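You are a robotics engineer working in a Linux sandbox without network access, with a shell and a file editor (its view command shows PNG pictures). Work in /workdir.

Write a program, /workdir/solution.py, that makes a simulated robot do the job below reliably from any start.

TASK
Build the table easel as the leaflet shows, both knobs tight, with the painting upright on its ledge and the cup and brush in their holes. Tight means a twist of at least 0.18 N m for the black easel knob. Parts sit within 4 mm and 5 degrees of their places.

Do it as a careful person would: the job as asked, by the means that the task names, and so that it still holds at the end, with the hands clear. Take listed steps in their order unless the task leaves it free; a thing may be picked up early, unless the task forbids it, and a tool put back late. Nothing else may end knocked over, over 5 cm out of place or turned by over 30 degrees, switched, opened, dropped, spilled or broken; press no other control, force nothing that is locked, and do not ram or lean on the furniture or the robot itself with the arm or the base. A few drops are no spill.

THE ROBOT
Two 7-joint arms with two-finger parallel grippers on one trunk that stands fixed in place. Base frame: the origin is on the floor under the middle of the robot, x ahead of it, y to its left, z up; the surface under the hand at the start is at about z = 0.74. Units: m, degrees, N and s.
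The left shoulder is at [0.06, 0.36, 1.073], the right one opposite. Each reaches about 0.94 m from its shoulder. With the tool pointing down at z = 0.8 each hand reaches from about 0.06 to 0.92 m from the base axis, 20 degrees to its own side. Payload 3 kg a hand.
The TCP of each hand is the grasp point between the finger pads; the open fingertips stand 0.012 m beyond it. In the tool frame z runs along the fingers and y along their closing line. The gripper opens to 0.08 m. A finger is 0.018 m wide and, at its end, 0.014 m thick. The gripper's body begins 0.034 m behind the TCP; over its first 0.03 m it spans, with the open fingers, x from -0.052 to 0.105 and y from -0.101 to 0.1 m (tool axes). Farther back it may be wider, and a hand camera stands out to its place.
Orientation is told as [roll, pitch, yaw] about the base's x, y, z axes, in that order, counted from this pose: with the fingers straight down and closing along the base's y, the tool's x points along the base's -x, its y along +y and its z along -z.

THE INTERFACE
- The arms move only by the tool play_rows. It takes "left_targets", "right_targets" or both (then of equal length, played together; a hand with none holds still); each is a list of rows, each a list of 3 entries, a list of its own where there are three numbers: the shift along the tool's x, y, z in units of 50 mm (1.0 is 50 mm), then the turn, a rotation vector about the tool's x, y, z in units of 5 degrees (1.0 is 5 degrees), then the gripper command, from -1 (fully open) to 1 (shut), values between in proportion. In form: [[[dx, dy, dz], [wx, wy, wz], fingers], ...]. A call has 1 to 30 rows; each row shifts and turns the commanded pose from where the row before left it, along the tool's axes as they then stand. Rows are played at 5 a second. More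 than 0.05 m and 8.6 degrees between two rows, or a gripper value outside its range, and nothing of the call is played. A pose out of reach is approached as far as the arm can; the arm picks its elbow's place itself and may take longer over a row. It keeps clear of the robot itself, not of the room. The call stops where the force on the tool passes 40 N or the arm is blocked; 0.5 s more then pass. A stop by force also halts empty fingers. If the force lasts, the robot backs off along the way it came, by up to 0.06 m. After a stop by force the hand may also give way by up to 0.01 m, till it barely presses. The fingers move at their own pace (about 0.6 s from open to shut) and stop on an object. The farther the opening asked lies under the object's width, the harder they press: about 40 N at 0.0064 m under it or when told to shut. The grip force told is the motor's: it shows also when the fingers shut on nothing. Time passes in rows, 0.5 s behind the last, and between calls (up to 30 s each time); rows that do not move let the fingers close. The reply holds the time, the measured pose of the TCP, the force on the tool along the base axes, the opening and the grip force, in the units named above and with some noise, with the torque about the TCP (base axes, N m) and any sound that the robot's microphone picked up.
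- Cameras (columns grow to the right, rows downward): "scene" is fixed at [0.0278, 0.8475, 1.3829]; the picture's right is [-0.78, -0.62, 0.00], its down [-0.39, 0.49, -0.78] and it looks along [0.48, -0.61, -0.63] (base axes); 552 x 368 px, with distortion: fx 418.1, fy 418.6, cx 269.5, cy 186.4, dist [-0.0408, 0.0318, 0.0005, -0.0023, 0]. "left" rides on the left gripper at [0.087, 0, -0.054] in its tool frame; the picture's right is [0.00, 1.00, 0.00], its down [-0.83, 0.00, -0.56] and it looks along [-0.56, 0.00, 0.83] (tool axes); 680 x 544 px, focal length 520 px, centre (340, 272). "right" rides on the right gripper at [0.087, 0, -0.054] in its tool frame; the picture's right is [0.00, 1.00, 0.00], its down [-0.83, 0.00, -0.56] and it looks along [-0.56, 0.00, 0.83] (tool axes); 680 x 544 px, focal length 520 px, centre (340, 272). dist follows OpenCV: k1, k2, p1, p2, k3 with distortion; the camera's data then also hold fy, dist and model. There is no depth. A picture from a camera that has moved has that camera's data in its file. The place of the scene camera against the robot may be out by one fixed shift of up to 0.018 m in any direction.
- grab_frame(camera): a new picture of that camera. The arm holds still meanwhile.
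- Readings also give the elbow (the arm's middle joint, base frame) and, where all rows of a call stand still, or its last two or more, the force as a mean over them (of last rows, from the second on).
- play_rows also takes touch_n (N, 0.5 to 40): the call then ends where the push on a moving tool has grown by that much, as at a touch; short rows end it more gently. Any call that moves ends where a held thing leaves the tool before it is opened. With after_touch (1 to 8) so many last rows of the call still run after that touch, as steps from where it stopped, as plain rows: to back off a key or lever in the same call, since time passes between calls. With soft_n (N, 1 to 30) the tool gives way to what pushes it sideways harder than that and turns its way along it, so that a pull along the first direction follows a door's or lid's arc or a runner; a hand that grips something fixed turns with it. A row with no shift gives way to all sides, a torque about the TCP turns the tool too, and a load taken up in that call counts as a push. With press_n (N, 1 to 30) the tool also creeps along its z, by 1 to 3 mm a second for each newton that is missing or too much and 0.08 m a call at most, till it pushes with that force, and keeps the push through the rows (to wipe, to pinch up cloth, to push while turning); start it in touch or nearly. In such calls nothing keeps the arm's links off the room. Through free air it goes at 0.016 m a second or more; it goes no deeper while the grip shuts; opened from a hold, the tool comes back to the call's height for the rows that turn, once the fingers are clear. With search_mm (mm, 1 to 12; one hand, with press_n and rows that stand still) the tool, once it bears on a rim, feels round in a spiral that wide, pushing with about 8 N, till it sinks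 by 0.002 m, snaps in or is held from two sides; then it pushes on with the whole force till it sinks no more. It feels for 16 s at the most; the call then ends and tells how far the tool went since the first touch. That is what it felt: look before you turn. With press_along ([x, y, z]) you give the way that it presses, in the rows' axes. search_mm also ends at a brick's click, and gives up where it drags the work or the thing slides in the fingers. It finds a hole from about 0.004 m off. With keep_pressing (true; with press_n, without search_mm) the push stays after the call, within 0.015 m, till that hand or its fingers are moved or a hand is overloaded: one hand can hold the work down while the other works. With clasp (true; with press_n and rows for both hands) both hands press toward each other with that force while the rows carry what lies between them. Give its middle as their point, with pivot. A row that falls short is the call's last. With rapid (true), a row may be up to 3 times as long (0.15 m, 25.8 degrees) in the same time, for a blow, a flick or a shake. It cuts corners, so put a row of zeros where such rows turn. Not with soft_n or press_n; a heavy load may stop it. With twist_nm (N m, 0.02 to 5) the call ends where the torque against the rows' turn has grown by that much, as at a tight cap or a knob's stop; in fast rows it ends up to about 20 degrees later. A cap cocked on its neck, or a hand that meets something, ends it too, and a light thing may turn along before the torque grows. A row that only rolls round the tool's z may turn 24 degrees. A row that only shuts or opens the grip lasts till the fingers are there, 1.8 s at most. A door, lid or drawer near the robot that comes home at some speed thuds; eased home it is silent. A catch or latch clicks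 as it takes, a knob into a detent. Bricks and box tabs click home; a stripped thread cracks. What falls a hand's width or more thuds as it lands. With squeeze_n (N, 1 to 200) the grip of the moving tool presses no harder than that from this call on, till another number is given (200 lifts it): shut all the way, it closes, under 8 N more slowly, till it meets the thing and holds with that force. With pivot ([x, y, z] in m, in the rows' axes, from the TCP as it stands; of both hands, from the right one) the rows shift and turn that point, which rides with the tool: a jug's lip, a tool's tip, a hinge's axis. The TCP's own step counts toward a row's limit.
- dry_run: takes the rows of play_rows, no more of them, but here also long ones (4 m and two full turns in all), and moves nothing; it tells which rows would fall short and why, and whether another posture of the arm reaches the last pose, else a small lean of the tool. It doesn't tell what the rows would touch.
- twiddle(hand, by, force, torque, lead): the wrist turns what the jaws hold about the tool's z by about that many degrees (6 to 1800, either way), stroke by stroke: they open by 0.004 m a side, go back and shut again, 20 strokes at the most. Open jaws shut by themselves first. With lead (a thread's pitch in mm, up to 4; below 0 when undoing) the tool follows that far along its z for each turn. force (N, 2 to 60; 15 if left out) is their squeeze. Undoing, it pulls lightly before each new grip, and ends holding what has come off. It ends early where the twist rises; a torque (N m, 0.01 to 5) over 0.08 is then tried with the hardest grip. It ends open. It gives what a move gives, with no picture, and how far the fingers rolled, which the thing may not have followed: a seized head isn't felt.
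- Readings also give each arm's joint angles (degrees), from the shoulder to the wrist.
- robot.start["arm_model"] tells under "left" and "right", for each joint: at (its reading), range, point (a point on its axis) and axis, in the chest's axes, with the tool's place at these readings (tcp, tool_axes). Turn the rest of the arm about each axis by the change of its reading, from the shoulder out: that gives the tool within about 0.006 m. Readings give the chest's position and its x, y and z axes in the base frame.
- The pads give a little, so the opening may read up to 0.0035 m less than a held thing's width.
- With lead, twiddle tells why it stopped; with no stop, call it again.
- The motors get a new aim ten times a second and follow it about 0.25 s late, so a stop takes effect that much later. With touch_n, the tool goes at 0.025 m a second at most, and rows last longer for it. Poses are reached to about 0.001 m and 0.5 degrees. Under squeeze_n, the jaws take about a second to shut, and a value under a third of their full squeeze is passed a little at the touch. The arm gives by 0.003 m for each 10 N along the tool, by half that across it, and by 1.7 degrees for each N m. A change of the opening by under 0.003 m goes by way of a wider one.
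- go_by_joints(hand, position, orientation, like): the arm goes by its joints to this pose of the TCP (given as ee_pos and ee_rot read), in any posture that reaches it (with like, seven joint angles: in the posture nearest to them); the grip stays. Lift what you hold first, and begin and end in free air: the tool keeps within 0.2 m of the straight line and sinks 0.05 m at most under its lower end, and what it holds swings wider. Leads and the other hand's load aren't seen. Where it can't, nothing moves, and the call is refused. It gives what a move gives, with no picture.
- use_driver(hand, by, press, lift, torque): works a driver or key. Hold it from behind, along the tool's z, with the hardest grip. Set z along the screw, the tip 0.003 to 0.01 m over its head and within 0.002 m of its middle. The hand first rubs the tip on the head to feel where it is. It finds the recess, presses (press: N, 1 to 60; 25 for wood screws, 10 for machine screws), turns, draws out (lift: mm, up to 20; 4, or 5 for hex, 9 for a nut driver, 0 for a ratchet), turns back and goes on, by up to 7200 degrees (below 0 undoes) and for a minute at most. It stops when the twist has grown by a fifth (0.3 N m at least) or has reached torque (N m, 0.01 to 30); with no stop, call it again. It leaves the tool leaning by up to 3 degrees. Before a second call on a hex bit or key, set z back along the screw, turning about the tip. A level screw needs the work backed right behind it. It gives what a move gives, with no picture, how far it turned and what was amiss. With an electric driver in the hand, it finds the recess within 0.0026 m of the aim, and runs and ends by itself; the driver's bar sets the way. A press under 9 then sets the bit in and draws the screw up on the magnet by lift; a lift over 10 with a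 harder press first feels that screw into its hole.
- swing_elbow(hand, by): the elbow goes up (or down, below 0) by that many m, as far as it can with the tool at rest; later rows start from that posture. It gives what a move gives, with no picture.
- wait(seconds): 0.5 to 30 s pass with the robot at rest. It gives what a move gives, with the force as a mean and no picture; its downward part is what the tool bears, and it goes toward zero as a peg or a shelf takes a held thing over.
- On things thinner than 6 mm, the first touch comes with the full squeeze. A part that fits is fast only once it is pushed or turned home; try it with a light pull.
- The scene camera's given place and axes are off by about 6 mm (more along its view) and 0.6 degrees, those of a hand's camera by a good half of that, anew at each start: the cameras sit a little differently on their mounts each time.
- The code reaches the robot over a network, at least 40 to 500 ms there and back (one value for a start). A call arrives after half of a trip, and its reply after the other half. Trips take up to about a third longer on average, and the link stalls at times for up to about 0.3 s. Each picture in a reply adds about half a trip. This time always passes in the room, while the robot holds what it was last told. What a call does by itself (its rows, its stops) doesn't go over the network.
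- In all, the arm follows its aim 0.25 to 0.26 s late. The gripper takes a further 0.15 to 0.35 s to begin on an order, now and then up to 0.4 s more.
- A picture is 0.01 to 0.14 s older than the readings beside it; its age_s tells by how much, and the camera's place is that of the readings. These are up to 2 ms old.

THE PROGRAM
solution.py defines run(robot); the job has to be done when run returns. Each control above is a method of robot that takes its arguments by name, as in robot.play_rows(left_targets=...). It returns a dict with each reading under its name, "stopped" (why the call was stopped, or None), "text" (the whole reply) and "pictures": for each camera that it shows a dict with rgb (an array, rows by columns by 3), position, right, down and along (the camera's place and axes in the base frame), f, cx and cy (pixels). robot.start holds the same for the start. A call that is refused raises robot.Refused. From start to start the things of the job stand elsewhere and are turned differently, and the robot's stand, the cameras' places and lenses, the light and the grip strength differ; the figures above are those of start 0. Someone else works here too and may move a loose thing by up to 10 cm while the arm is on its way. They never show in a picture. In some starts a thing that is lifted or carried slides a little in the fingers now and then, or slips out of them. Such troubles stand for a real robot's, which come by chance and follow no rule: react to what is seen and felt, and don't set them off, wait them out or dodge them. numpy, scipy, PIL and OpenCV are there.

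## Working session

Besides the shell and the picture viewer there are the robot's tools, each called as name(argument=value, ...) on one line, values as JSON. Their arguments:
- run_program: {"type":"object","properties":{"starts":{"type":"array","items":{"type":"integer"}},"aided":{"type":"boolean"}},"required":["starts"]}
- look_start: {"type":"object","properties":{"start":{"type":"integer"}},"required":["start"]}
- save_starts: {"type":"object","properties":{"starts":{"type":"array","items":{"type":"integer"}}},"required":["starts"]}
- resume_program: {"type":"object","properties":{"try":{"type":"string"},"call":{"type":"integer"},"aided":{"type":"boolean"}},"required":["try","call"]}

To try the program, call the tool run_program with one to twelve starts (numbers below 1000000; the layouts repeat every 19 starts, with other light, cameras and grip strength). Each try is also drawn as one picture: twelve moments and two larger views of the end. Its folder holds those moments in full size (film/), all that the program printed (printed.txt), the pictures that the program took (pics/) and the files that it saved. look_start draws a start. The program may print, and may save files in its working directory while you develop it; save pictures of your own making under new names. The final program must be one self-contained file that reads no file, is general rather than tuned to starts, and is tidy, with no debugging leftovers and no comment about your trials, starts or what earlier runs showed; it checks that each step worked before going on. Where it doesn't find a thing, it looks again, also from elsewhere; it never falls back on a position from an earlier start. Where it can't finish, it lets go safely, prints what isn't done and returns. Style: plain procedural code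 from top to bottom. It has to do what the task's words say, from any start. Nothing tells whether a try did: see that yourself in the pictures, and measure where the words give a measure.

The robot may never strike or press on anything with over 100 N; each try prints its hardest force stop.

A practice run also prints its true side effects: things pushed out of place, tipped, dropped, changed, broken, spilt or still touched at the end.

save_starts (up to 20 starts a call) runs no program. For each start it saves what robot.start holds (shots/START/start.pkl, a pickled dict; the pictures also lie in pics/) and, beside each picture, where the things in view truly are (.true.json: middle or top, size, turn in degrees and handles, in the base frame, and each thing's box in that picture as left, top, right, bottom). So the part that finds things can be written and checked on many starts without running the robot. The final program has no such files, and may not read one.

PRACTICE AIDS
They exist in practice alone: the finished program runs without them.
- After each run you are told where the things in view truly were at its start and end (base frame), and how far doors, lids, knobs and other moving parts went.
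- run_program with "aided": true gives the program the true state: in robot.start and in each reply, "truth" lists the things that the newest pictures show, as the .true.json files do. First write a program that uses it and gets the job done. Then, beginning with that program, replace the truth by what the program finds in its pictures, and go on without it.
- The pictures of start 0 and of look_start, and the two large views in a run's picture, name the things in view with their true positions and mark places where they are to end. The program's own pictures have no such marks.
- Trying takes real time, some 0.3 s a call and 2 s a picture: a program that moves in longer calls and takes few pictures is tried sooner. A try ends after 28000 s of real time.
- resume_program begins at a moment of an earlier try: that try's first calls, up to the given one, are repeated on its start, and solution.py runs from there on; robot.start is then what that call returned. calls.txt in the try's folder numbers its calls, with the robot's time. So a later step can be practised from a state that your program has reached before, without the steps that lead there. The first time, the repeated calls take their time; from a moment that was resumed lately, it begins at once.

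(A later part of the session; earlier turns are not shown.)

```bash
cd /workdir; cat src/40_motion.py src/50_find.py
```

```text
# ---------------------------------------------------------------- moving

def call(name, **arguments):
    """Gives the robot an order, and notices when a held part has left the fingers."""
    reply = getattr(state["robot"], name)(**arguments)
    state["read"].update(reply)
    note_call(name, arguments, reply)  #DBG
    for hand, (part, _) in list(state["held"].items()):
        gone = hand + "_targets" in arguments and "left the tool" in (reply["stopped"] or "")
        if state["grip"][hand] == 1 and (gone or opening(hand) < 0.6 * state["bite"][hand]):
            state["aim"].update({moved: tool(moved) for moved in HANDS if reply.get("stopped") and moved + "_targets" in arguments})
            state["poses"][part] = load_pose(hand)
            state["missing"].add(part)
            del state["held"][hand]
            raise RuntimeError(f"the {kind_of(part)} slipped out of the fingers")
    return reply


def tool(hand):
    return tool_pose(state["read"], hand)


def load_pose(hand):
    return tool(hand) @ state["held"][hand][1]


def opening(hand):
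    return state["read"][hand + "_grip_width"]


def joints(hand):
    return np.array(state["read"][hand + "_joint angles"], float)


def posed(position, spin=0.0, lean=(0, 0, 0)):
    """A tool pose: fingers down, spun about the vertical, then leaned by a rotation vector (degrees)."""
    return frame(position, turn(lean, 1) @ turn(Z, spin) @ DOWN)


def spin_and_lean(pose):
    lean = align(-Z, pose[:3, 2])
    return yaw_of(lean.T @ -pose[:3, 0]), np.degrees(Rotation.from_matrix(lean).as_rotvec())


def line(hand, start, end, step=0.048, angle=8.2):
    """Poses from start (left out) to end; the tool spins the way round that the wrist allows."""
    (spin0, lean0), (spin1, lean1) = spin_and_lean(start), spin_and_lean(end)
    spin = wrist_roll(hand, end)[0] - wrist_roll(hand, start)[0]
    spin = wrap(spin1 - spin0) if abs(spin) > 340 else spin
    shift = end[:3, 3] - start[:3, 3]
    at = lambda t: posed(start[:3, 3] + t * shift, spin0 + t * spin, lean0 + t * (lean1 - lean0))
    rate = max(100 * gap(at(t), at(t + 0.01))[1] for t in (0, 0.5, 0.99))
    count = int(np.ceil(max(np.linalg.norm(shift) / step, rate / angle, 1e-6)))
    return [at(t) for t in np.arange(1, count + 1) / count]


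def rows_to(hand, poses):
    rows = []
    for before, after in zip([state["aim"][hand]] + poses, poses):
        step = inverse(before) @ after
        rows.append([(step[:3, 3] / 0.05).tolist(), (np.degrees(turn_between(np.eye(4), step)) / 5).tolist(), state["grip"][hand]])
    return rows


def play(hand, poses, **options):
    """Plays a list of poses; returns why the arm stopped early, or None."""
    for first in range(0, len(poses), 30):
        part = poses[first:first + 30]
        reply = call("play_rows", **{hand + "_targets": rows_to(hand, part)}, **options)
        if reply["stopped"]:
            state["aim"][hand] = aim_after_stop(hand, [state["aim"][hand]] + part, reply["stopped"])
            return reply["stopped"]
        if "out of reach" in reply["text"] and (gap(tool(hand), part[-1])[0] > 0.005 or gap(tool(hand), part[-1])[1] > 2):
            state["aim"][hand] = tool(hand)
            raise RuntimeError(f"the {hand} arm fell short")
        state["aim"][hand] = part[-1]
    return None


def aim_after_stop(hand, poses, reason):
    if "on the row's line" not in reason:
        return tool(hand)
    nearest = min(poses, key=lambda pose: gap(pose, tool(hand))[0])
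    way = unit(poses[-1][:3, 3] - poses[0][:3, 3])
    return shifted(nearest, way * (way @ (tool(hand)[:3, 3] - nearest[:3, 3])))


def move(hand, end, step=0.048, angle=8.2, **options):
    return play(hand, line(hand, state["aim"][hand], end, step, angle), **options)


def routes(hand, end):
    """Clear ways to a pose, each a list of poses: up, across and down, with a step aside at either end if need be."""
    start = state["aim"][hand]
    lowest, pinch = max(start[2, 3], end[2, 3]), min(0, room_along(hand, [start])[0] - MM)
    asides = [0.09 * turn(Z, angle)[0] + 0.01 * Z for angle in (90, -90, 0, 180, 45, -45, 135, -135)]
    narrow = []
    for first, last in [(0, 0)] + [pair for aside in asides for pair in ((aside, 0), (0, aside))]:
        feet, best = [shifted(start, first), shifted(end, last)], (0, None)
        for rise in (0, 0.03, 0.07, 0.12, 0.18, 0.25, 0.33):
            corners = [start, feet[0], *[shifted(foot, Z * max(0, lowest + rise - foot[2, 3])) for foot in feet], feet[1], end]
            legs = [(a, b) for a, b in zip(corners, corners[1:]) if max(gap(a, b)) > 1e-5] or [(start, end)]
            poses = np.array([pose for a, b in legs for pose in line(hand, a, b, 0.02, 8)])
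            from_ends = np.min([np.linalg.norm(poses[:, :3, 3] - pose[:3, 3], axis=1) for pose in (start, end)], axis=0)
            room = room_along(hand, poses) - pinch * (from_ends < 0.05)
            room = (room + np.where(room > 0, 0.01 * np.clip(1 - from_ends / 0.15, 0, 1), 0)).min()
            if room > best[0]:
                best = room, [pose for a, b in legs for pose in line(hand, a, b)]
            if room > 0.01:
                yield best[1]
                break
        else:
            if best[0] > 0:
                narrow.append(best)
    yield from (way for _, way in sorted(narrow, key=lambda option: -option[0]))


def in_reach(hand, poses):
    some = poses[::-len(poses) // 30][::-1]
    reply = state["robot"].dry_run(**{hand + "_targets": rows_to(hand, some)})
    note_dry(hand, reply)  #DBG
    return "fall short" not in reply["text"]


def go(hand, end, tries=3):
    """Goes to a pose by a clear way that the arm can follow; tells whether there was one."""
    distance, angle = gap(tool(hand), state["aim"][hand])
    if distance > 5 * MM or angle > 2:
        print("    RESYNC", hand, distance, angle)  #DBG
        state["aim"][hand] = tool(hand)
    for way in itertools.islice(routes(hand, end), tries):
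        if in_reach(hand, way):
            stopped = play(hand, way)
            if stopped:
                raise RuntimeError(f"the {hand} hand was stopped on its way")
            return True
    return False


def travel(hand, end):
    """Goes to a pose, if need be by way of the hand's parking place and with the other hand out of the way."""
    if go(hand, end, 8):
        return
    checkpoint("detour", hand=hand, end=end)  #DBG
    if other(hand) not in state["held"]:
        park(other(hand))
    if not go(hand, end, 4):
        park(hand)
        if not go(hand, end, 17):
            checkpoint("no way", hand=hand, end=end)  #DBG
            raise RuntimeError(f"there is no clear way for the {hand} hand")


def park(hand):
    """Takes a hand out of the other's way, and its arm back to the posture that the plans count on."""
    spot = parked(hand)
    if gap(spot, state["aim"][hand])[0] > 0.01 and not go(hand, spot, 17):
        checkpoint("no way", hand=hand, end=spot)  #DBG
        raise RuntimeError(f"there is no clear way back for the {hand} hand")
    easy = postures(hand, spot[None])[2][0]
    if np.abs(joints(hand) - easy).max() > 35:
        call("go_by_joints", hand=hand, position=spot[:3, 3].tolist(), orientation=[0.0, 0.0, 0.0], like=easy.tolist())
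        state["aim"][hand] = spot


def settle(hand, goal, within, points=np.zeros((1, 3))):
    """Brings some points that ride with the tool to where a goal pose has them; a single move misses by a millimetre or two."""
    for _ in range(5):
        now, aim = tool(hand), state["aim"][hand]
        misses, twist = apply(goal, points) - apply(now, points), turn_between(now, goal)
        miss, askew = misses.mean(0), np.linalg.norm(twist) > np.radians(0.8)
        if np.linalg.norm(misses, axis=1).max() < within and not askew:
            return
        gain = 1.0 if np.linalg.norm(miss) > 3 * MM or np.linalg.norm(twist) > np.radians(1.5) else 0.6
        twist *= askew or np.linalg.norm(misses - miss, axis=1).max() > 0.7 * within
        pivot = frame(apply(aim, points).mean(0))
        move(hand, pivot @ small_move(gain * np.r_[miss, twist]) @ inverse(pivot) @ aim, 0.006, 2)


def feel(hand, by, force, step=0.7 * MM):
    """Moves slowly until the push has grown by force; tells whether it has."""
    return nudge(hand, by, step, touch_n=force) is not None


def nudge(hand, by, step=0.02, **options):
    return move(hand, shifted(state["aim"][hand], by), step, **options)


def set_grip(hand, width, then=()):
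    state["grip"][hand] = float(np.clip(1 - width / 0.04, -1, 1))
    return play(hand, [state["aim"][hand], *then])


def look(hand):
    picture = call("grab_frame", camera=hand)["pictures"][hand]
    view = blank_view(hand, given_pose(picture) @ inverse(state["bracket"][hand]), opening(hand), arm_bodies(other(hand)))
    view["rgb"] = np.asarray(picture["rgb"], np.uint8)
    view["tone"] = cv2.GaussianBlur(np.sqrt(view["rgb"] + np.float32(10)), (0, 0), 0.7)
    keep_view(view)  #DBG
    return view


def eye_pose(hand, target, distance, heading, tilt, roll=0.0):
    """The tool pose whose camera looks at a point, tilted from straight down toward a heading and rolled about its view."""
    bracket = state["bracket"][hand]
    rotation = turn(Z, heading) @ turn(Y, np.degrees(np.arccos(bracket[2, 2])) - tilt) @ DOWN @ turn(bracket[:3, 2], roll)
    return frame(target - rotation @ (bracket[:3, 3] + distance * bracket[:3, 2]), rotation)


def start_up(robot):
    state.update(robot=robot, read=dict(robot.start), mount={hand: np.eye(4) for hand in HANDS}, grip={hand: -1.0 for hand in HANDS})
    state.update(poses={}, held={}, bite={}, missing=set(), table=0.74, lens=robot.start["pictures"])
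    state["aim"] = {hand: tool(hand) for hand in HANDS}
    state["bracket"] = {hand: inverse(tool(hand)) @ given_pose(robot.start["pictures"][hand]) for hand in HANDS}

    chest = frame(robot.start["chest position"], np.array(robot.start["chest axes"]).T)
    state["arm"] = {}
    for hand in HANDS:
        model = robot.start["arm_model"][hand]
        axes = Rotation.from_matrix(np.array(model["tool_axes"]).T).as_matrix()
        state["arm"][hand] = {"at": np.array(model["at"]), "range": np.array(model["range"]), "point": apply(chest, model["point"]),
                              "axis": unit(np.array(model["axis"]) @ chest[:3, :3].T), "tool": chest @ frame(model["tcp"], axes)}


# ---------------------------------------------------------------- finding things

def rest(colours, rotation=None, level=0.5, turns=2, body=None, loose=(0.5, 0.5), support=6, tries=1):
    """How a kind of thing lies about: its colours, its attitude, the share of its height at which it is matched,
    how many ways round its outline looks the same, how many of its pieces count, and how far it may be tipped."""
    return {"colours": colours.split(), "rotation": np.eye(3) if rotation is None else rotation, "level": level,
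            "turns": turns, "body": body, "loose": loose, "support": support * MM, "tries": tries}


RESTS = {
    "base": [rest("pale", level=0.9, support=0, loose=(0.05, 0.05))],
    "small_tray": [rest("grey black red", level=0.3, support=0, turns=4, body=1, loose=(0.1, 0.1))],
    "long_tray": [rest("grey black dark pale", level=0.3, support=0, turns=4, body=1, loose=(0.1, 0.1))],
    "leaflet": [rest("white pale dark black grey", level=0, support=0, body=1, tries=3)],
    "ledge": [rest("dark", level=0.4, support=9, loose=(4, 2))],
    "rail": [rest("dark", level=0.8, support=8, turns=1, loose=(12, 2))],
    "upright": [rest("pale", turn(Y, -90), level=0.9, support=12, body=4)],
    "slat": [rest("pale", level=0.7, turns=1)],
    "painting": [rest("paint white", tries=3)],
    "brace": [rest("dark", body=1)],
    "peg": [rest("red", turn(Y, 90), body=1)],
    "brush": [rest("purple", level=0.4, turns=0, loose=(1, 1))],
    "cup": [rest("teal", level=0.7, support=4, turns=0, loose=(3, 3))],
    "knob": [rest(colour, level=0.7, support=4, turns=0, loose=(10, 10), tries=5) for colour in ("dim", "black")],
}

# The attitudes in which a part comes to rest after a fall.
FALLEN = {
    "upright": [turn(Y, -90) @ turn(Z, angle) for angle in (0, 90, 180, 270)],
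    "brace": [turn(Y, 90), turn(Y, -90)],
    "peg": [turn(Y, 90), np.eye(3)],
    "ledge": [turn(X, angle) for angle in (0, -90, 90, 180)],
    "slat": [turn(X, 90)],
    "rail": [np.eye(3), turn(X, 90)],
    "knob": [turn(X, angle) for angle in (0, 90, 180)],
    "painting": [turn(X, 90), turn(X, -90)],
    "brush": [turn(Y, 90)],
    "cup": [turn(X, angle) for angle in (0, 90, 180)],
}


def to_cells(points):
    return (points[..., :2] - MAP_CORNER)[..., ::-1] / CELL


def outline_mask(points, size, offset=(0, 0)):
    mask = np.zeros(size, np.uint8)
    cv2.fillConvexPoly(mask, cv2.convexHull(np.round(16 * (points + offset)).astype(np.int32)), 1, shift=4)
    return mask


def table_top(views):
    """Which cells of the map are table."""
    green = (colour_map(views, ["table"], state["table"]) > 0.9).astype(np.uint8)
    green = cv2.morphologyEx(green, cv2.MORPH_OPEN, np.ones((7, 7), np.uint8))
    patches = cv2.findContours(green, cv2.RETR_EXTERNAL, cv2.CHAIN_APPROX_SIMPLE)[0]
    patches = [patch for patch in patches if cv2.contourArea(patch) > 1500]
    return outline_mask(cv2.boxPoints(cv2.minAreaRect(np.vstack(patches))), green.shape)


def guesses(kind, lying, views, allowed):
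    """The best matches of a thing's outline with the map of its colours, as (score, pose)."""
    corners = SHAPES[kind]["corners"] @ lying["rotation"].T
    body = np.vstack([piece["corners"] for piece in SHAPES[kind]["solids"][:lying["body"]]]) @ lying["rotation"].T
    middle = (body.min(0) + body.max(0)) / 2 * (1, 1, 0) + corners[:, 2].min() * Z
    floor = state["table"] + lying["support"]
    plan = colour_map(views, lying["colours"], floor + lying["level"] * np.ptp(corners[:, 2]))
    rows, columns = np.nonzero(allowed)
    radius = int(np.linalg.norm((body - middle)[:, :2], axis=1).max() / CELL) + 7
    yaws = [0] if lying["turns"] == 0 else np.arange(0, 180, np.clip(200 / radius, 3, 12))
    top, left = max(0, rows.min() - 10), max(0, columns.min() - 10)
    plan = (plan * allowed)[top:rows.max() + 10, left:columns.max() + 10]
    best, best_yaw = np.full_like(plan, -1), np.zeros_like(plan)
    for yaw in yaws:
        inside = outline_mask(((body - middle) @ turn(Z, yaw).T)[:, 1::-1] / CELL, (2 * radius + 1,) * 2, (radius, radius))
        around = cv2.dilate(inside, cv2.getStructuringElement(cv2.MORPH_ELLIPSE, (11, 11))) - cv2.dilate(inside, np.ones((3, 3), np.uint8))
        score = cv2.filter2D(plan, -1, (inside / inside.sum() - 0.8 * around / around.sum()).astype(np.float32), borderType=cv2.BORDER_CONSTANT)
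        best_yaw[score > best] = yaw
        best = np.maximum(best, score)
    found = []
    for _ in range(lying["tries"]):
        row, column = np.unravel_index(best.argmax(), best.shape)
        pose = frame((*MAP_CORNER + CELL * np.array([row + top, column + left]), floor), turn(Z, float(best_yaw[row, column])))
        for quarter in range(max(1, lying["turns"])):
            found.append((best[row, column], pose @ frame(rotation=turn(Z, 360 * quarter / max(1, lying["turns"]))) @ frame(-middle, lying["rotation"])))
        cv2.circle(best, (int(column), int(row)), max(8, radius // 6), -1, -1)
    return found


def pivot_of(kind, pose):
    """The middle of a thing, with the axes turned about the vertical as the thing is."""
    flat = [axis for axis in pose[:3, :3].T if abs(axis[2]) < 0.75]
    extent = np.ptp(SHAPES[kind]["corners"] @ pose[:3, :3].T @ np.array(flat).T, axis=0)
    return frame(apply(pose, SHAPES[kind]["middle"]), turn(Z, yaw_of(flat[extent.argmax()])))


def refined(kind, pose, views, spread, others, search=True):
    move, quality, _ = fit([(kind, pose)], views, pivot_of(kind, pose), spread, others, search=search)
    return move @ pose, quality


def free_cells(without, supports):
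    """The table's cells that no known thing covers, other than these kinds of supports."""
    allowed = state["top"].copy()
    for kind, pose in parts_now(without):
        if not kind.endswith(supports):
            allowed[outline_mask(to_cells(apply(pose, SHAPES[kind]["corners"])), allowed.shape) > 0] = 0
    return allowed


def flower_share(pose, views):
    """How much more paint the views show on the painting's front than on its back."""
    points = apply(pose, np.array([(x, 0, z) for x in np.linspace(-45, 45, 7) for z in np.linspace(30, 140, 7)]) * MM)
    balance = 0.0
    for view in views:
        pixels, local = project(view, points)
        pixels = pixels[in_picture(view, pixels, local)].astype(int)
        facing = unit(points.mean(0) - camera_of(view)[:3, 3]) @ pose[:3, 1]
        balance += facing * colour_shares(view)["paint"][pixels[:, 1], pixels[:, 0]].sum(dtype=float)
    return balance


def search(name, views, within=None, fallen=False):
    """Looks for a thing on the table, or within an outline; returns its pose and how well it matches."""
    kind = kind_of(name)
    without = [name] + [part for part in state["poses"] if name == "base" and part in PLACES]
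    others = [part for part in parts_now(without) if "tray" not in part[0]]
    allowed = free_cells(without, ("tray",) * (RESTS[kind][0]["support"] > 0) + ("base",) * fallen)
    if within is not None:
        allowed &= outline_mask(to_cells(within), allowed.shape)
    lyings = RESTS[kind] + [{**lying, "rotation": rotation, "support": support, "loose": (8, 8), "turns": 2, "tries": 2}
                            for lying in RESTS[kind] for rotation in FALLEN.get(kind, []) * fallen for support in (4 * MM, 18 * MM)]
    results = [(0.0, None)]
    for lying in lyings if allowed.any() else []:
        spread = spread_of([3, 3, 4 if lying["support"] else 0.5], [*lying["loose"], 2.5])
        for score, pose in guesses(kind, lying, views, allowed):
            if score > 0.1 and (kind != "painting" or flower_share(pose, views) >= 0):
                pose, quality = refined(kind, pose, views, spread, others)
                results.append((quality * score ** 0.5, pose))
                print("   ", name, round(float(score), 2), round(quality, 2), p6(pose)) if DBG.get("verbose") else 0  #DBG
    value, pose = max(results, key=lambda result: result[0])
    return pose, value
```

```bash
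cd /workdir; cat src/60_plan.py src/70_see.py
```

```text
# ---------------------------------------------------------------- choosing how to hold a part

def grips(points, width, tilts, closing=Y, approach=-Z, cost=0.0):
    """Ways to hold a part: tool poses in its frame, tilted about the closing line, with the camera on either side."""
    found = []
    for point, tilt, side in itertools.product(points, tilts, (1, -1)):
        along = turn(closing, tilt) @ approach
        axes = np.column_stack([np.cross(side * closing, along), side * closing, along])
        found.append({"tool": frame_mm(*point, axes), "width": width * MM, "cost": cost})
    return found


def both_ways(*tilts):
    return sorted({sign * tilt for tilt in tilts for sign in (1, -1)})


GRIPS = {
    "upright": [grip for closing, width in ((Y, 24), (X, 20)) for sign in (1, -1) for z, tilts in ((178, (35, 42, 50, 60)), (105, (90,)))
                for out in (0, 4, 8) for grip in grips([z * Z + sign * out * np.cross(closing, Z)], width, sign * np.array(tilts), closing, cost=out / 16)],
    "brace": grips([(0, 14, 24), (0, 20, 19), (0, 26, 17)], 10, both_ways(0, 10, 20, 27, 34, 41, 48, 55, 62), X)
    + grips([(0, 33, 17)], 10, [-24, -29, -34], X, cost=0.2) + grips([(0, 40, 16.5)], 10, [-17, -21, -25], X, cost=0.6)
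    + grips([(0, 46, 16)], 10, [-11, -15], X, cost=1.5),
    "peg": [grip for tilt, x, z in ((0, 8.7, -12), (10, 9.6, -14.2), (20, 10, -16.6), (28, 9.9, -18.7), (36, 9.5, -20.8), (45, 8.9, -23.1))
            for grip in grips([(x, 0, z)], 14, [tilt], approach=-X, cost=tilt / 60)],
    "ledge": grips([(0, -43, 26.5)], 6, [0], cost=1.5) + grips([(x, -12.5, 18) for x in both_ways(0, 6, 12, 18)], 67, both_ways(0, 15, 25, 32)),
    "slat": grips([(x, 0, z) for x in both_ways(0, 5, 10, 15) for z in (33, 39)], 6, both_ways(0, 12, 20, 26, 32))
    + [grip for sign in (1, -1) for grip in grips([(sign * x, 0, 36) for x in (50, 57, 64, 71)], 6, sign * np.array([13, 20, 28, 36]), cost=1.0)],
    "rail": grips([(x, 0, 15) for x in both_ways(0, 20)], 28, both_ways(0, 15)) + grips([(0, 0, 18)], 28, [0], cost=1.0),
    "knob": grips([(0, 0, 15)], 27, [0]) + grips([(0, 0, 18)], 27, [0], cost=0.7) + grips([(0, 0, 17)], 27, both_ways(20, 35, 50), cost=1.0),
    "painting": grips([(0, 0, 152), (0, 0, 153.5)], 4, [0]),
    "brush": grips([(0, 0, 124)], 8, both_ways(0, 12)) + grips([(0, 0, 100)], 8, both_ways(45, 55), cost=0.5),
    "cup": grips([(0, 0, z) for z in (27, 32)], 40, both_ways(0, 10, 20, 30, 40)),
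}
RELAY_COST = 2.0
SPINS = {"slat": 2, "rail": 2, "peg": 48, "knob": 24, "brush": 24, "cup": 24}


def usable_grips(kind):
    """The grips at which the part itself leaves the palm free."""
    skin = SHAPES[kind]["skin"]
    return [grip for grip in GRIPS[kind] if min(depth_in(piece, apply(inverse(grip["tool"]), skin)).min() for piece in PALM) > 3 * MM]


def tilt_cost(poses):
    tilt = np.degrees(np.arccos(np.clip(-poses[..., 2, 2], -1, 1)))
    return np.where(tilt < 80, (tilt / 50) ** 2, np.inf)


def room_cost(room):
    return np.where(room > 0.5 * MM, 3 * (1 - np.minimum(room, 0.012) / 0.012) ** 2, np.inf)


def stations(kind, pose, choices, bodies, out, gapes, length=0.04, drop=0.0):
    """For each hand and grip, the cheapest way to hold a part that is at a pose and to leave along out.

    Gives rows of (cost, tool pose, opening, height above the pose at which the hand has to stop).
    """
    count = SPINS.get(kind, 1)
    spins = np.array([pose @ frame(rotation=turn(Z, 360 * k / count)) for k in range(count)])
    levels = np.r_[np.arange(0, drop + MM, 0.006), np.arange(drop + 0.02, length + 0.021, 0.03)]
    stops = np.count_nonzero(levels < drop + MM)
    best = {hand: [(np.inf, None, 0, 0)] * len(choices) for hand in HANDS}
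    owners, tools, costs = [], [], []
    for index, grip in enumerate(choices):
        poses = spins @ grip["tool"]
        poses = poses[np.isfinite(tilt_cost(poses))]
        if len(poses):
            path = np.repeat(poses[:, None], len(levels), 1)
            path[..., :3, 3] += levels[:, None] * out
            flat = path.reshape(-1, 4, 4)
            widths = [min(grip["width"] + gape, 0.08) for gape in gapes]
            palm = room_cost(palm_room(flat, bodies))
            cost = np.array([palm + room_cost(4 * finger_room(flat, width, bodies, 0.003)) + 0.4 * k for k, width in enumerate(widths)])
            cost = np.maximum.accumulate(cost.reshape(len(widths), len(poses), -1)[..., ::-1], axis=2)[..., ::-1][..., :stops]
            cost = cost + tilt_cost(poses)[:, None] + 60 * levels[:stops] + (levels[:stops] > 0)
            for k in np.nonzero(np.isfinite(cost.min((0, 2))))[0]:
                gape, stop = np.unravel_index(cost[:, k].argmin(), cost[:, k].shape)
                owners.append((index, poses[k], widths[gape], levels[stop]))
                tools.append([path[k, stop], *[shifted(path[k, -1], rise * Z) for rise in (0, 0.09)]])
                costs.append(cost[gape, k, stop])
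    for hand in HANDS if owners else ():
        total = costs + room_cost(arm_room(hand, np.vstack(tools), bodies, spine_parked(other(hand))).reshape(-1, 3).min(1))
        for cost, (index, *how) in zip(total, owners):
            if cost < best[hand][index][0]:
                best[hand][index] = (cost, *how)
    return best


def levelled(pose):
    """A part's attitude with its most nearly vertical axis set straight."""
    axis = pose[:3, np.abs(pose[2, :3]).argmax()]
    return align(axis * np.sign(axis[2]), Z) @ pose[:3, :3]


def ground_heights(name):
    """A map of the heights on which a part could rest; endless where it may not."""
    heights = np.where(state["top"] > 0, state["table"], np.inf)
    base = state["poses"]["base"]
    for kind, pose in parts_now([name]):
        for piece in SHAPES[kind]["solids"]:
            corners = apply(pose, piece["corners"])
            covered = outline_mask(to_cells(corners), heights.shape) > 0
            heights[covered] = np.maximum(heights[covered], corners[:, 2].max() if kind == "base" or "tray" in kind else np.inf)
    for x, y, radius in HOLES:
        heights[outline_mask(to_cells(apply(base, np.column_stack([circle(radius, 12) + (x, y), np.zeros(12)]) * MM)), heights.shape) > 0] -= 0.01
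    return heights


def resting_spots(name, attitude):
    """Poses in which a part can be set down for a new grip: on the base, on a tray or on the table."""
    model = SHAPES[kind_of(name)]
    foot = frame(-attitude @ model["middle"] * (1, 1, 0) - (model["corners"] @ attitude[2]).min() * Z, attitude)
    axes = pivot_of(kind_of(name), foot)[:3, :3]
    skin = apply(foot, model["skin"]) @ axes
    sole = skin[skin[:, 2] < 0.5 * MM]
    half = np.maximum(np.abs(sole[:, :2]).max(0), 3 * MM)
    span = [np.linspace(-reach, reach, int(reach / 0.002) + 2) for reach in np.abs(skin[:, :2]).max(0) + 0.008]
    patch = np.array(list(itertools.product(*span, [0])))
    quarters = [(patch[:, :2] * signs > 0.4 * half).all(1) & (np.abs(patch[:, :2]) <= half + 2 * MM).all(1)
                for signs in itertools.product((-1, 1), repeat=2)]
    grid = np.array([(x, y, 0) for x in np.arange(0.32, 0.78, 0.02) for y in np.arange(-0.35, 0.65, 0.02)])
    heights, bodies = ground_heights(name), bodies_of(parts_now([name]))
    yaws = [0] if SPINS.get(kind_of(name), 1) > 2 and abs(attitude[2, 2]) > 0.9 else range(0, 360, 30)
    levels = []
    for yaw in yaws:
        cells = np.round(to_cells(grid[:, None] + patch @ (turn(Z, yaw) @ axes).T)).astype(int)
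        under = heights[cells[..., 1], cells[..., 0]]
        touching = under >= under.max(1, keepdims=True) - 0.5 * MM
        steady = np.all([touching[:, quarter].any(1) for quarter in quarters], axis=0) if half[0] > 0.09 else touching.all(1)
        levels.append(np.where(steady, under.max(1), np.inf))
    levels = np.array(levels).T
    merit = distances(bodies, grid + (state["table"] + 0.13) * Z, 0.12) + 0.04 * np.isfinite(levels).mean(1)
    merit -= 0.2 * np.linalg.norm(grid[:, :2] - (0.45, state["poses"]["base"][1, 3] - 0.05), axis=1)
    chosen, spots = [], []
    for index in np.argsort(-merit):
        if len(spots) < 60 and np.isfinite(levels[index]).any() and all(np.linalg.norm(grid[index] - grid[k]) > 0.07 for k in chosen):
            chosen.append(index)
            spots += [frame(grid[index] + level * Z, turn(Z, yaw)) @ foot for yaw, level in zip(yaws, levels[index]) if np.isfinite(level)]
    return spots


def end_stations(goal, choices):
    place, base = PLACES[goal], state["poses"]["base"]
    return stations(kind_of(goal), base @ place["pose"], choices, bodies_of(parts_now([name for name, _ in state["held"].values()])),
                    -base[:3, :3] @ place["way"], [0.012, 0.007], place["entry"] + 0.02 * (kind_of(goal) == "ledge"), place["drop"])


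def grip_now(hand):
    return {"tool": inverse(state["held"][hand][1]), "width": state["bite"][hand] + 0.5 * MM, "cost": 0.0}


def costs_of(found):
    return np.array([[row[0] for row in found[hand]] for hand in HANDS])


def relays(name, attitude, choices, starts, end_costs, breadth):
    """Ways to set a part down in an attitude, for a new grip, as options of plan."""
    kind, bodies, extra = kind_of(name), bodies_of(parts_now([name])), np.array([grip["cost"] for grip in choices])
    start_costs = costs_of(starts) + extra
    standing = tilt_cost(frame(rotation=attitude) @ np.array([grip["tool"] for grip in choices]))
    picks = [[k for costs in both + standing for k in np.argsort(costs)[:breadth] if np.isfinite(costs[k])] for both in (start_costs, end_costs)]
    some, options = sorted(set(picks[0] + picks[1])), []
    for spot in resting_spots(name, attitude) if picks[0] else []:
        middle = stations(kind, spot, [choices[k] for k in some], bodies, Z, [0.024])
        there = costs_of(middle)
        onward = min((there + end_costs[:, some]).min(), 25 - 5 * attitude[2, 2] - np.isfinite(there).mean())
        total = start_costs[:, some] + there
        side, k = np.unravel_index(total.argmin(), total.shape)
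        hand = HANDS[side]
        options.append((RELAY_COST + total.min() + onward, name, hand, choices[some[k]], starts[hand][some[k]], middle[hand][k], spot))
        if options[-1][0] < RELAY_COST + start_costs.min() + end_costs.min() + 1.5:
            break
    return options


def plan(names, goal):
    """Chooses which of the parts to take, with which hand and grip, and whether to set it down on the way.

    Gives the cost, the part, the hand, the grip, the stations at both ends, and the spot to set it down or None.
    """
    kind, choices = kind_of(goal), usable_grips(kind_of(goal))
    ends = end_stations(goal, choices)
    end_costs = costs_of(ends) + [grip["cost"] if kind != "knob" or grip["tool"][2, 2] < -0.99 else np.inf for grip in choices]
    starts = {name: stations(kind, state["poses"][name], choices, bodies_of(parts_now([name])), Z, [0.024, 0.012]) for name in names}
    DBG["ends"], DBG["starts"], DBG["choices"] = ends, starts, choices  #DBG
    options = []
    for name in names:
        total = costs_of(starts[name]) + end_costs
        side, k = np.unravel_index(total.argmin(), total.shape)
        options.append((total.min(), name, HANDS[side], choices[k], starts[name][HANDS[side]][k], ends[HANDS[side]][k], None))
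    name = min(names, key=lambda name: costs_of(starts[name]).min())
    attitudes = [levelled(state["poses"][name])] * 2 + [lying["rotation"] for lying in RESTS[kind][:1]] + FALLEN[kind]
    for round_number, attitude in enumerate(attitudes if kind not in ("brush", "painting") else []):
        fair = 12 if round_number else RELAY_COST + 0.5 + end_costs.min() + costs_of(starts[name]).min()
        if np.isfinite(end_costs).any() and min(option[0] for option in options) > fair:
            options += relays(name, attitude, choices, starts[name], end_costs, 20 if round_number else 5)
    return min(options, key=lambda option: option[0])


# ---------------------------------------------------------------- measuring close up

SURVEY = {"left": [(0.42, 0.20), (0.70, 0.22), (0.68, 0.55), (0.42, 0.58)], "right": [(0.42, -0.05), (0.70, -0.05), (0.70, -0.36), (0.42, -0.38)]}


def easel_names():
    return [name for name in state["poses"] if name == "base" or name in PLACES]


def parts_named(names):
    return [(kind_of(name), state["poses"][name]) for name in names]


def information(view, parts, others, pivot):
    """How sharply a view would tell the six small moves of some parts about a pivot."""
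    points, tangents = visible_edges(view, parts, others)
    _, _, gain, weight = edge_courses(view, points, tangents)
    rates = twist_rates(points, gain, pivot)
    return rates.T @ (rates * weight[:, None]) * min(1.0, 100 / max(weight.sum(), 1)) ** 0.5 / 4


def viewpoints(hand, target, ranges, tilts):
    """Clear tool poses from which a hand's camera looks at a point, as (cost, pose), one for each place of the camera."""
    places = list(itertools.product(ranges, range(0, 360, 24), tilts))
    poses = np.array([eye_pose(hand, target, *place, roll) for place in places for roll in (0, 50, -50, 110, -110, 180)])
    fixed, skin = bodies_of(parts_now()), np.vstack([PALM_SKIN[::4], finger_points(opening(hand))[::5]])
    room = np.min([distances(fixed, carried(poses, skin), 0.04).min(1) - 0.01, arm_room(hand, poses, fixed, spine_now(other(hand)), 0.03),
                   distances(arm_bodies(other(hand)), carried(poses, skin), 0.08, False).min(1) - 0.05], axis=0)
    cost = np.where(room > 0.012, tilt_cost(poses) + 30 * (0.03 - room), np.inf).reshape(len(places), -1)
    return [(row.min(), poses[6 * k + row.argmin()]) for k, row in enumerate(cost) if np.isfinite(row.min())]


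def survey_point(hand, spots, told_by, known, rates, enough, most):
    """Takes pictures from the most telling of the spots, until the doubt about what rates measure is small enough."""
    mate = arm_bodies(other(hand))
    spots = [(cost, spot, told_by(blank_view(hand, spot, opening(hand), mate))) for cost, spot in spots]
    doubt = lambda told: np.sqrt(np.einsum("ij,jk,ik->i", rates, np.linalg.inv(told), rates).max())
    views, fewest = [], max(0, len(spots) - 12)
    while len(spots) > fewest and len(views) < most and (not views or doubt(known) > enough):
        effort = [1 + 0.12 * cost + 0.4 * gap(spot, tool(hand))[0] + gap(spot, tool(hand))[1] / 800 for cost, spot, _ in spots]
        volume = [np.linalg.det(known + told) ** -0.1 * doubt(known + told) ** 0.5 for _, _, told in spots]
        _, spot, told = spots.pop(np.argmin(np.multiply(effort, volume)))
        if go(hand, spot):
            views.append(look(hand))
            known = known + told
            print("    view", views[-1]["id"], len(spots), "doubt %.2f" % (doubt(known) / MM))  #DBG
    if not views:
        raise RuntimeError(f"the {hand} hand finds no place to look from")
    return views


def corner_rates(corners, pivot, way):
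    """How points move across a way with the six small moves about a pivot; along the way counts for less."""
    return np.vstack([twist_rates(corners, np.tile(axis * (1 - 0.6 * abs(axis @ way)), (len(corners), 1)), pivot) for axis in align(Z, -way).T])


def look_at(hand, name):
    """Takes close pictures of a lying part and refines its pose; tells how well it matched."""
    kind, pose = kind_of(name), state["poses"][name]
    pivot, others, spread = pivot_of(kind, pose), parts_now([name]), spread_of([3, 3, 2], 3)
    size = np.ptp(SHAPES[kind]["corners"], axis=0).max()
    spots = viewpoints(hand, pivot[:3, 3], (0.2 + 0.4 * size, 0.38), (20, 40))
    views = survey_point(hand, spots, lambda view: information(view, [(kind, pose)], others, pivot), np.diag(spread ** -2),
                         corner_rates(apply(pose, SHAPES[kind]["corners"]), pivot, -Z), 0.0, 2)
    state["poses"][name], quality = refined(kind, pose, views, spread, others)
    print("    look_at", name, "%.2f" % quality, p6(inverse(pivot) @ state["poses"][name] @ inverse(pose) @ pivot))  #DBG
    note_fit(views)  #DBG
    expect(name, quality > 0.55)


def expect(name, seen):
    if not seen:
        state["missing"].add(name)
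        raise RuntimeError(f"the {kind_of(name)} is not where it was")


def overview():
    """Pictures of the whole table from above."""
    views = []
    for hand, side in zip(HANDS, (1, -1)):
        park(other(hand))
        for x, y in SURVEY[hand]:
            if go(hand, eye_pose(hand, np.array([x, y, state["table"]]), 0.58, yaw_of((x - 0.06, y - side * 0.36)) - side * 160, 0)):
                views.append(look(hand))
    return views


def views_round(point):
    """Pictures of a spot on the table from three sides."""
    hand = "left" if point[1] > 0.1 else "right"
    hand = other(hand) if hand in state["held"] else hand
    park(other(hand))
    spots, views = viewpoints(hand, np.array([*point[:2], state["table"]]), (0.45,), (22,)), []
    while spots and len(views) < 3:
        eyes = [(spot @ state["bracket"][hand])[:3, 3] for _, spot in spots]
        apart = [min([0.25] + [np.linalg.norm(eye - view["given"][:3, 3]) for view in views]) for eye in eyes]
        _, spot = spots.pop(np.argmax(np.array(apart) - [0.03 * cost for cost, _ in spots]))
        if go(hand, spot):
            views.append(look(hand))
    return views


def find(name):
    """Looks for a thing that has fallen or been moved: round its last place, then all over the table."""
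    last = state["poses"][name]
    for wide in (False, True):
        views = overview() if wide else views_round(apply(last, SHAPES[kind_of(name)]["middle"]))
        pose, value = search(name, views, fallen=True) if views else (None, 0)
        print("    find", name, "%.2f" % value, None if pose is None else p6(pose), tz(kind_of(name)))  #DBG
        if value > 0.4:
            for part in easel_names() if name == "base" else [name]:
                state["poses"][part] = pose @ inverse(last) @ state["poses"][part]
            state["missing"].remove(name)
            note_fit(views)  #DBG
            return
    raise RuntimeError(f"the {kind_of(name)} is not to be found")


def lead_points(goal):
    """The corners of a part that go in first, in its own frame."""
    corners = SHAPES[kind_of(goal)]["corners"]
    ahead = corners @ PLACES[goal]["pose"][:3, :3].T @ PLACES[goal]["way"]
    return corners[ahead > ahead.max() - 3 * MM]


def easel_views(hand, name, goal, pose, enough):
    """Pictures that show a part against the easel; each camera's place is set right by the easel."""
    part, easel, rest = [(kind_of(name), pose)], parts_named(set(easel_names()) - {name}), parts_now(easel_names() + [name])
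    lead, way = apply(pose, lead_points(goal)), state["poses"]["base"][:3, :3] @ PLACES[goal]["way"]
    pivot = frame(lead.mean(0))

    def told_by(view):
        of_part = information(view, part, easel + rest, pivot)
        of_easel = information(view, easel, part + rest, pivot) + np.diag(spread_of(1.5, 0.4) ** -2)
        return of_part - of_part @ np.linalg.solve(of_part + of_easel, of_part)

    spots = viewpoints(hand, pivot[:3, 3], (0.24, 0.32, 0.43), (30, 48, 62, 74))
    views = survey_point(hand, spots, told_by, np.diag(spread_of(3, 2) ** -2), corner_rates(lead, pivot, way), enough, 3)
    anchor(views, pivot, name)
    return views


def anchor(views, pivot, name):
    """Follows the easel if it has been shifted, then sets each view's camera right by it."""
    names = [known for known in easel_names() if known != name]
    rest, middle = parts_now(names), frame(apply(state["poses"]["base"], SHAPES["base"]["middle"]))
    move, quality, _ = fit(parts_named(names), views, middle, spread_of([3, 3, 0.01], [0.01, 0.01, 1.5]), rest)
    print("    easel %.2f" % quality) if quality < 0.55 else 0  #DBG
    expect("base", quality > 0.4)
    state["poses"].update({known: move @ state["poses"][known] for known in names})
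    for view in views:
        slip, share, _ = fit(parts_named(names), [view], pivot, spread_of(1.5, 0.4), rest)
        view["given"] = inverse(slip) @ view["given"]
        print("    anchor", view["id"], "%.2f %.2f" % (quality, share), p6(inverse(middle) @ move @ middle)[[0, 1, 5]], p6(inverse(pivot) @ slip @ pivot))  #DBG


def refit(name, views, spread):
    """Refines the pose of a part of the easel; tells how well it matched."""
    pose = state["poses"][name]
    move, quality, _ = fit([(kind_of(name), pose)], views, pose, spread, parts_now([name]))
    state["poses"][name] = move @ pose
    print("    refit", name, "%.2f" % quality, p6(inverse(state["poses"]["base"] @ PLACES[name]["pose"]) @ move @ pose))  #DBG
    return quality


def measure_load(hand, goal):
    """Measures with the other hand's camera how the part sits in this one, and how its guides stand."""
    name, grip = state["held"][hand]
    pose = tool(hand) @ grip
    views = easel_views(other(hand), name, goal, pose, 0.3 * MM)
    for guide in PLACES[goal]["on"]:
        refit(guide, views, spread_of([0.4, 0.4, 0.01], [0.6, 0.6, 1.5]))
    best = 0.0
    for tip, sink in itertools.product((0, 7, -7, 14, -14, 22, -22), (0, 8 * MM)):
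        slide = shifted(tool(hand) @ frame(rotation=turn(Y, tip)), -sink * Z) @ inverse(tool(hand))
        move, quality, doubt = fit([(kind_of(name), slide @ pose)], views, tool(hand), spread_of([3, 1.5, 3], [1, 3, 1.5]), parts_now([name]))
        if quality > best:
            best, state["held"][hand] = quality, (name, inverse(tool(hand)) @ move @ slide @ pose)
        print("    slide", tip, sink, "%.2f" % quality) if best <= 0.7 or tip or sink else 0  #DBG
        if best > 0.7:
            break
    move, quality = load_pose(hand) @ inverse(pose), best  #DBG
    print("    load", name, "%.2f" % quality, p6(inverse(tool(hand)) @ move @ tool(hand)), np.r_[doubt[:3] / MM, np.degrees(doubt[3:])])  #DBG
    note_fit(views)  #DBG


def measure_knob(hand, goal):
    """Finds the stud from two sides, and the knob above it, with the camera of the hand that holds the knob."""
    name, grip = state["held"][hand]
    views, guide = [look(hand)], PLACES[goal]["on"][0]
    about = frame(load_pose(hand)[:3, 3])
    turned = [about @ frame(rotation=turn(Z, angle)) @ inverse(about) @ state["aim"][hand] for angle in (80, -80)]
    travel(hand, min(turned, key=lambda pose: abs(wrist_roll(hand, pose)[1] - EASY_POSTURE[6])))
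    views.append(look(hand))
    anchor(views, about, name)
    pose, others = state["poses"][guide], parts_now([guide])
    move, quality, _ = fit([("stud", pose)], views, pose, spread_of([0.01, 0.01, 0.3], [0.4, 0.4, 0.01]), others)
    state["poses"][guide] = move @ pose
    print("    stud", "%.2f" % quality, p6(inverse(state["poses"]["base"] @ PLACES[guide]["pose"]) @ move @ pose))  #DBG
    move, quality, doubt = fit([("knob", load_pose(hand))], views[1:], tool(hand), spread_of([2, 1.5, 1.5], [0.5, 2, 0.01]), parts_now([name]))
    state["held"][hand] = name, inverse(tool(hand)) @ move @ load_pose(hand)
    print("    load", name, "%.2f" % quality, p6(inverse(tool(hand)) @ move @ tool(hand)), np.r_[doubt[:3] / MM, np.degrees(doubt[3:])])  #DBG
    note_fit(views)  #DBG
```

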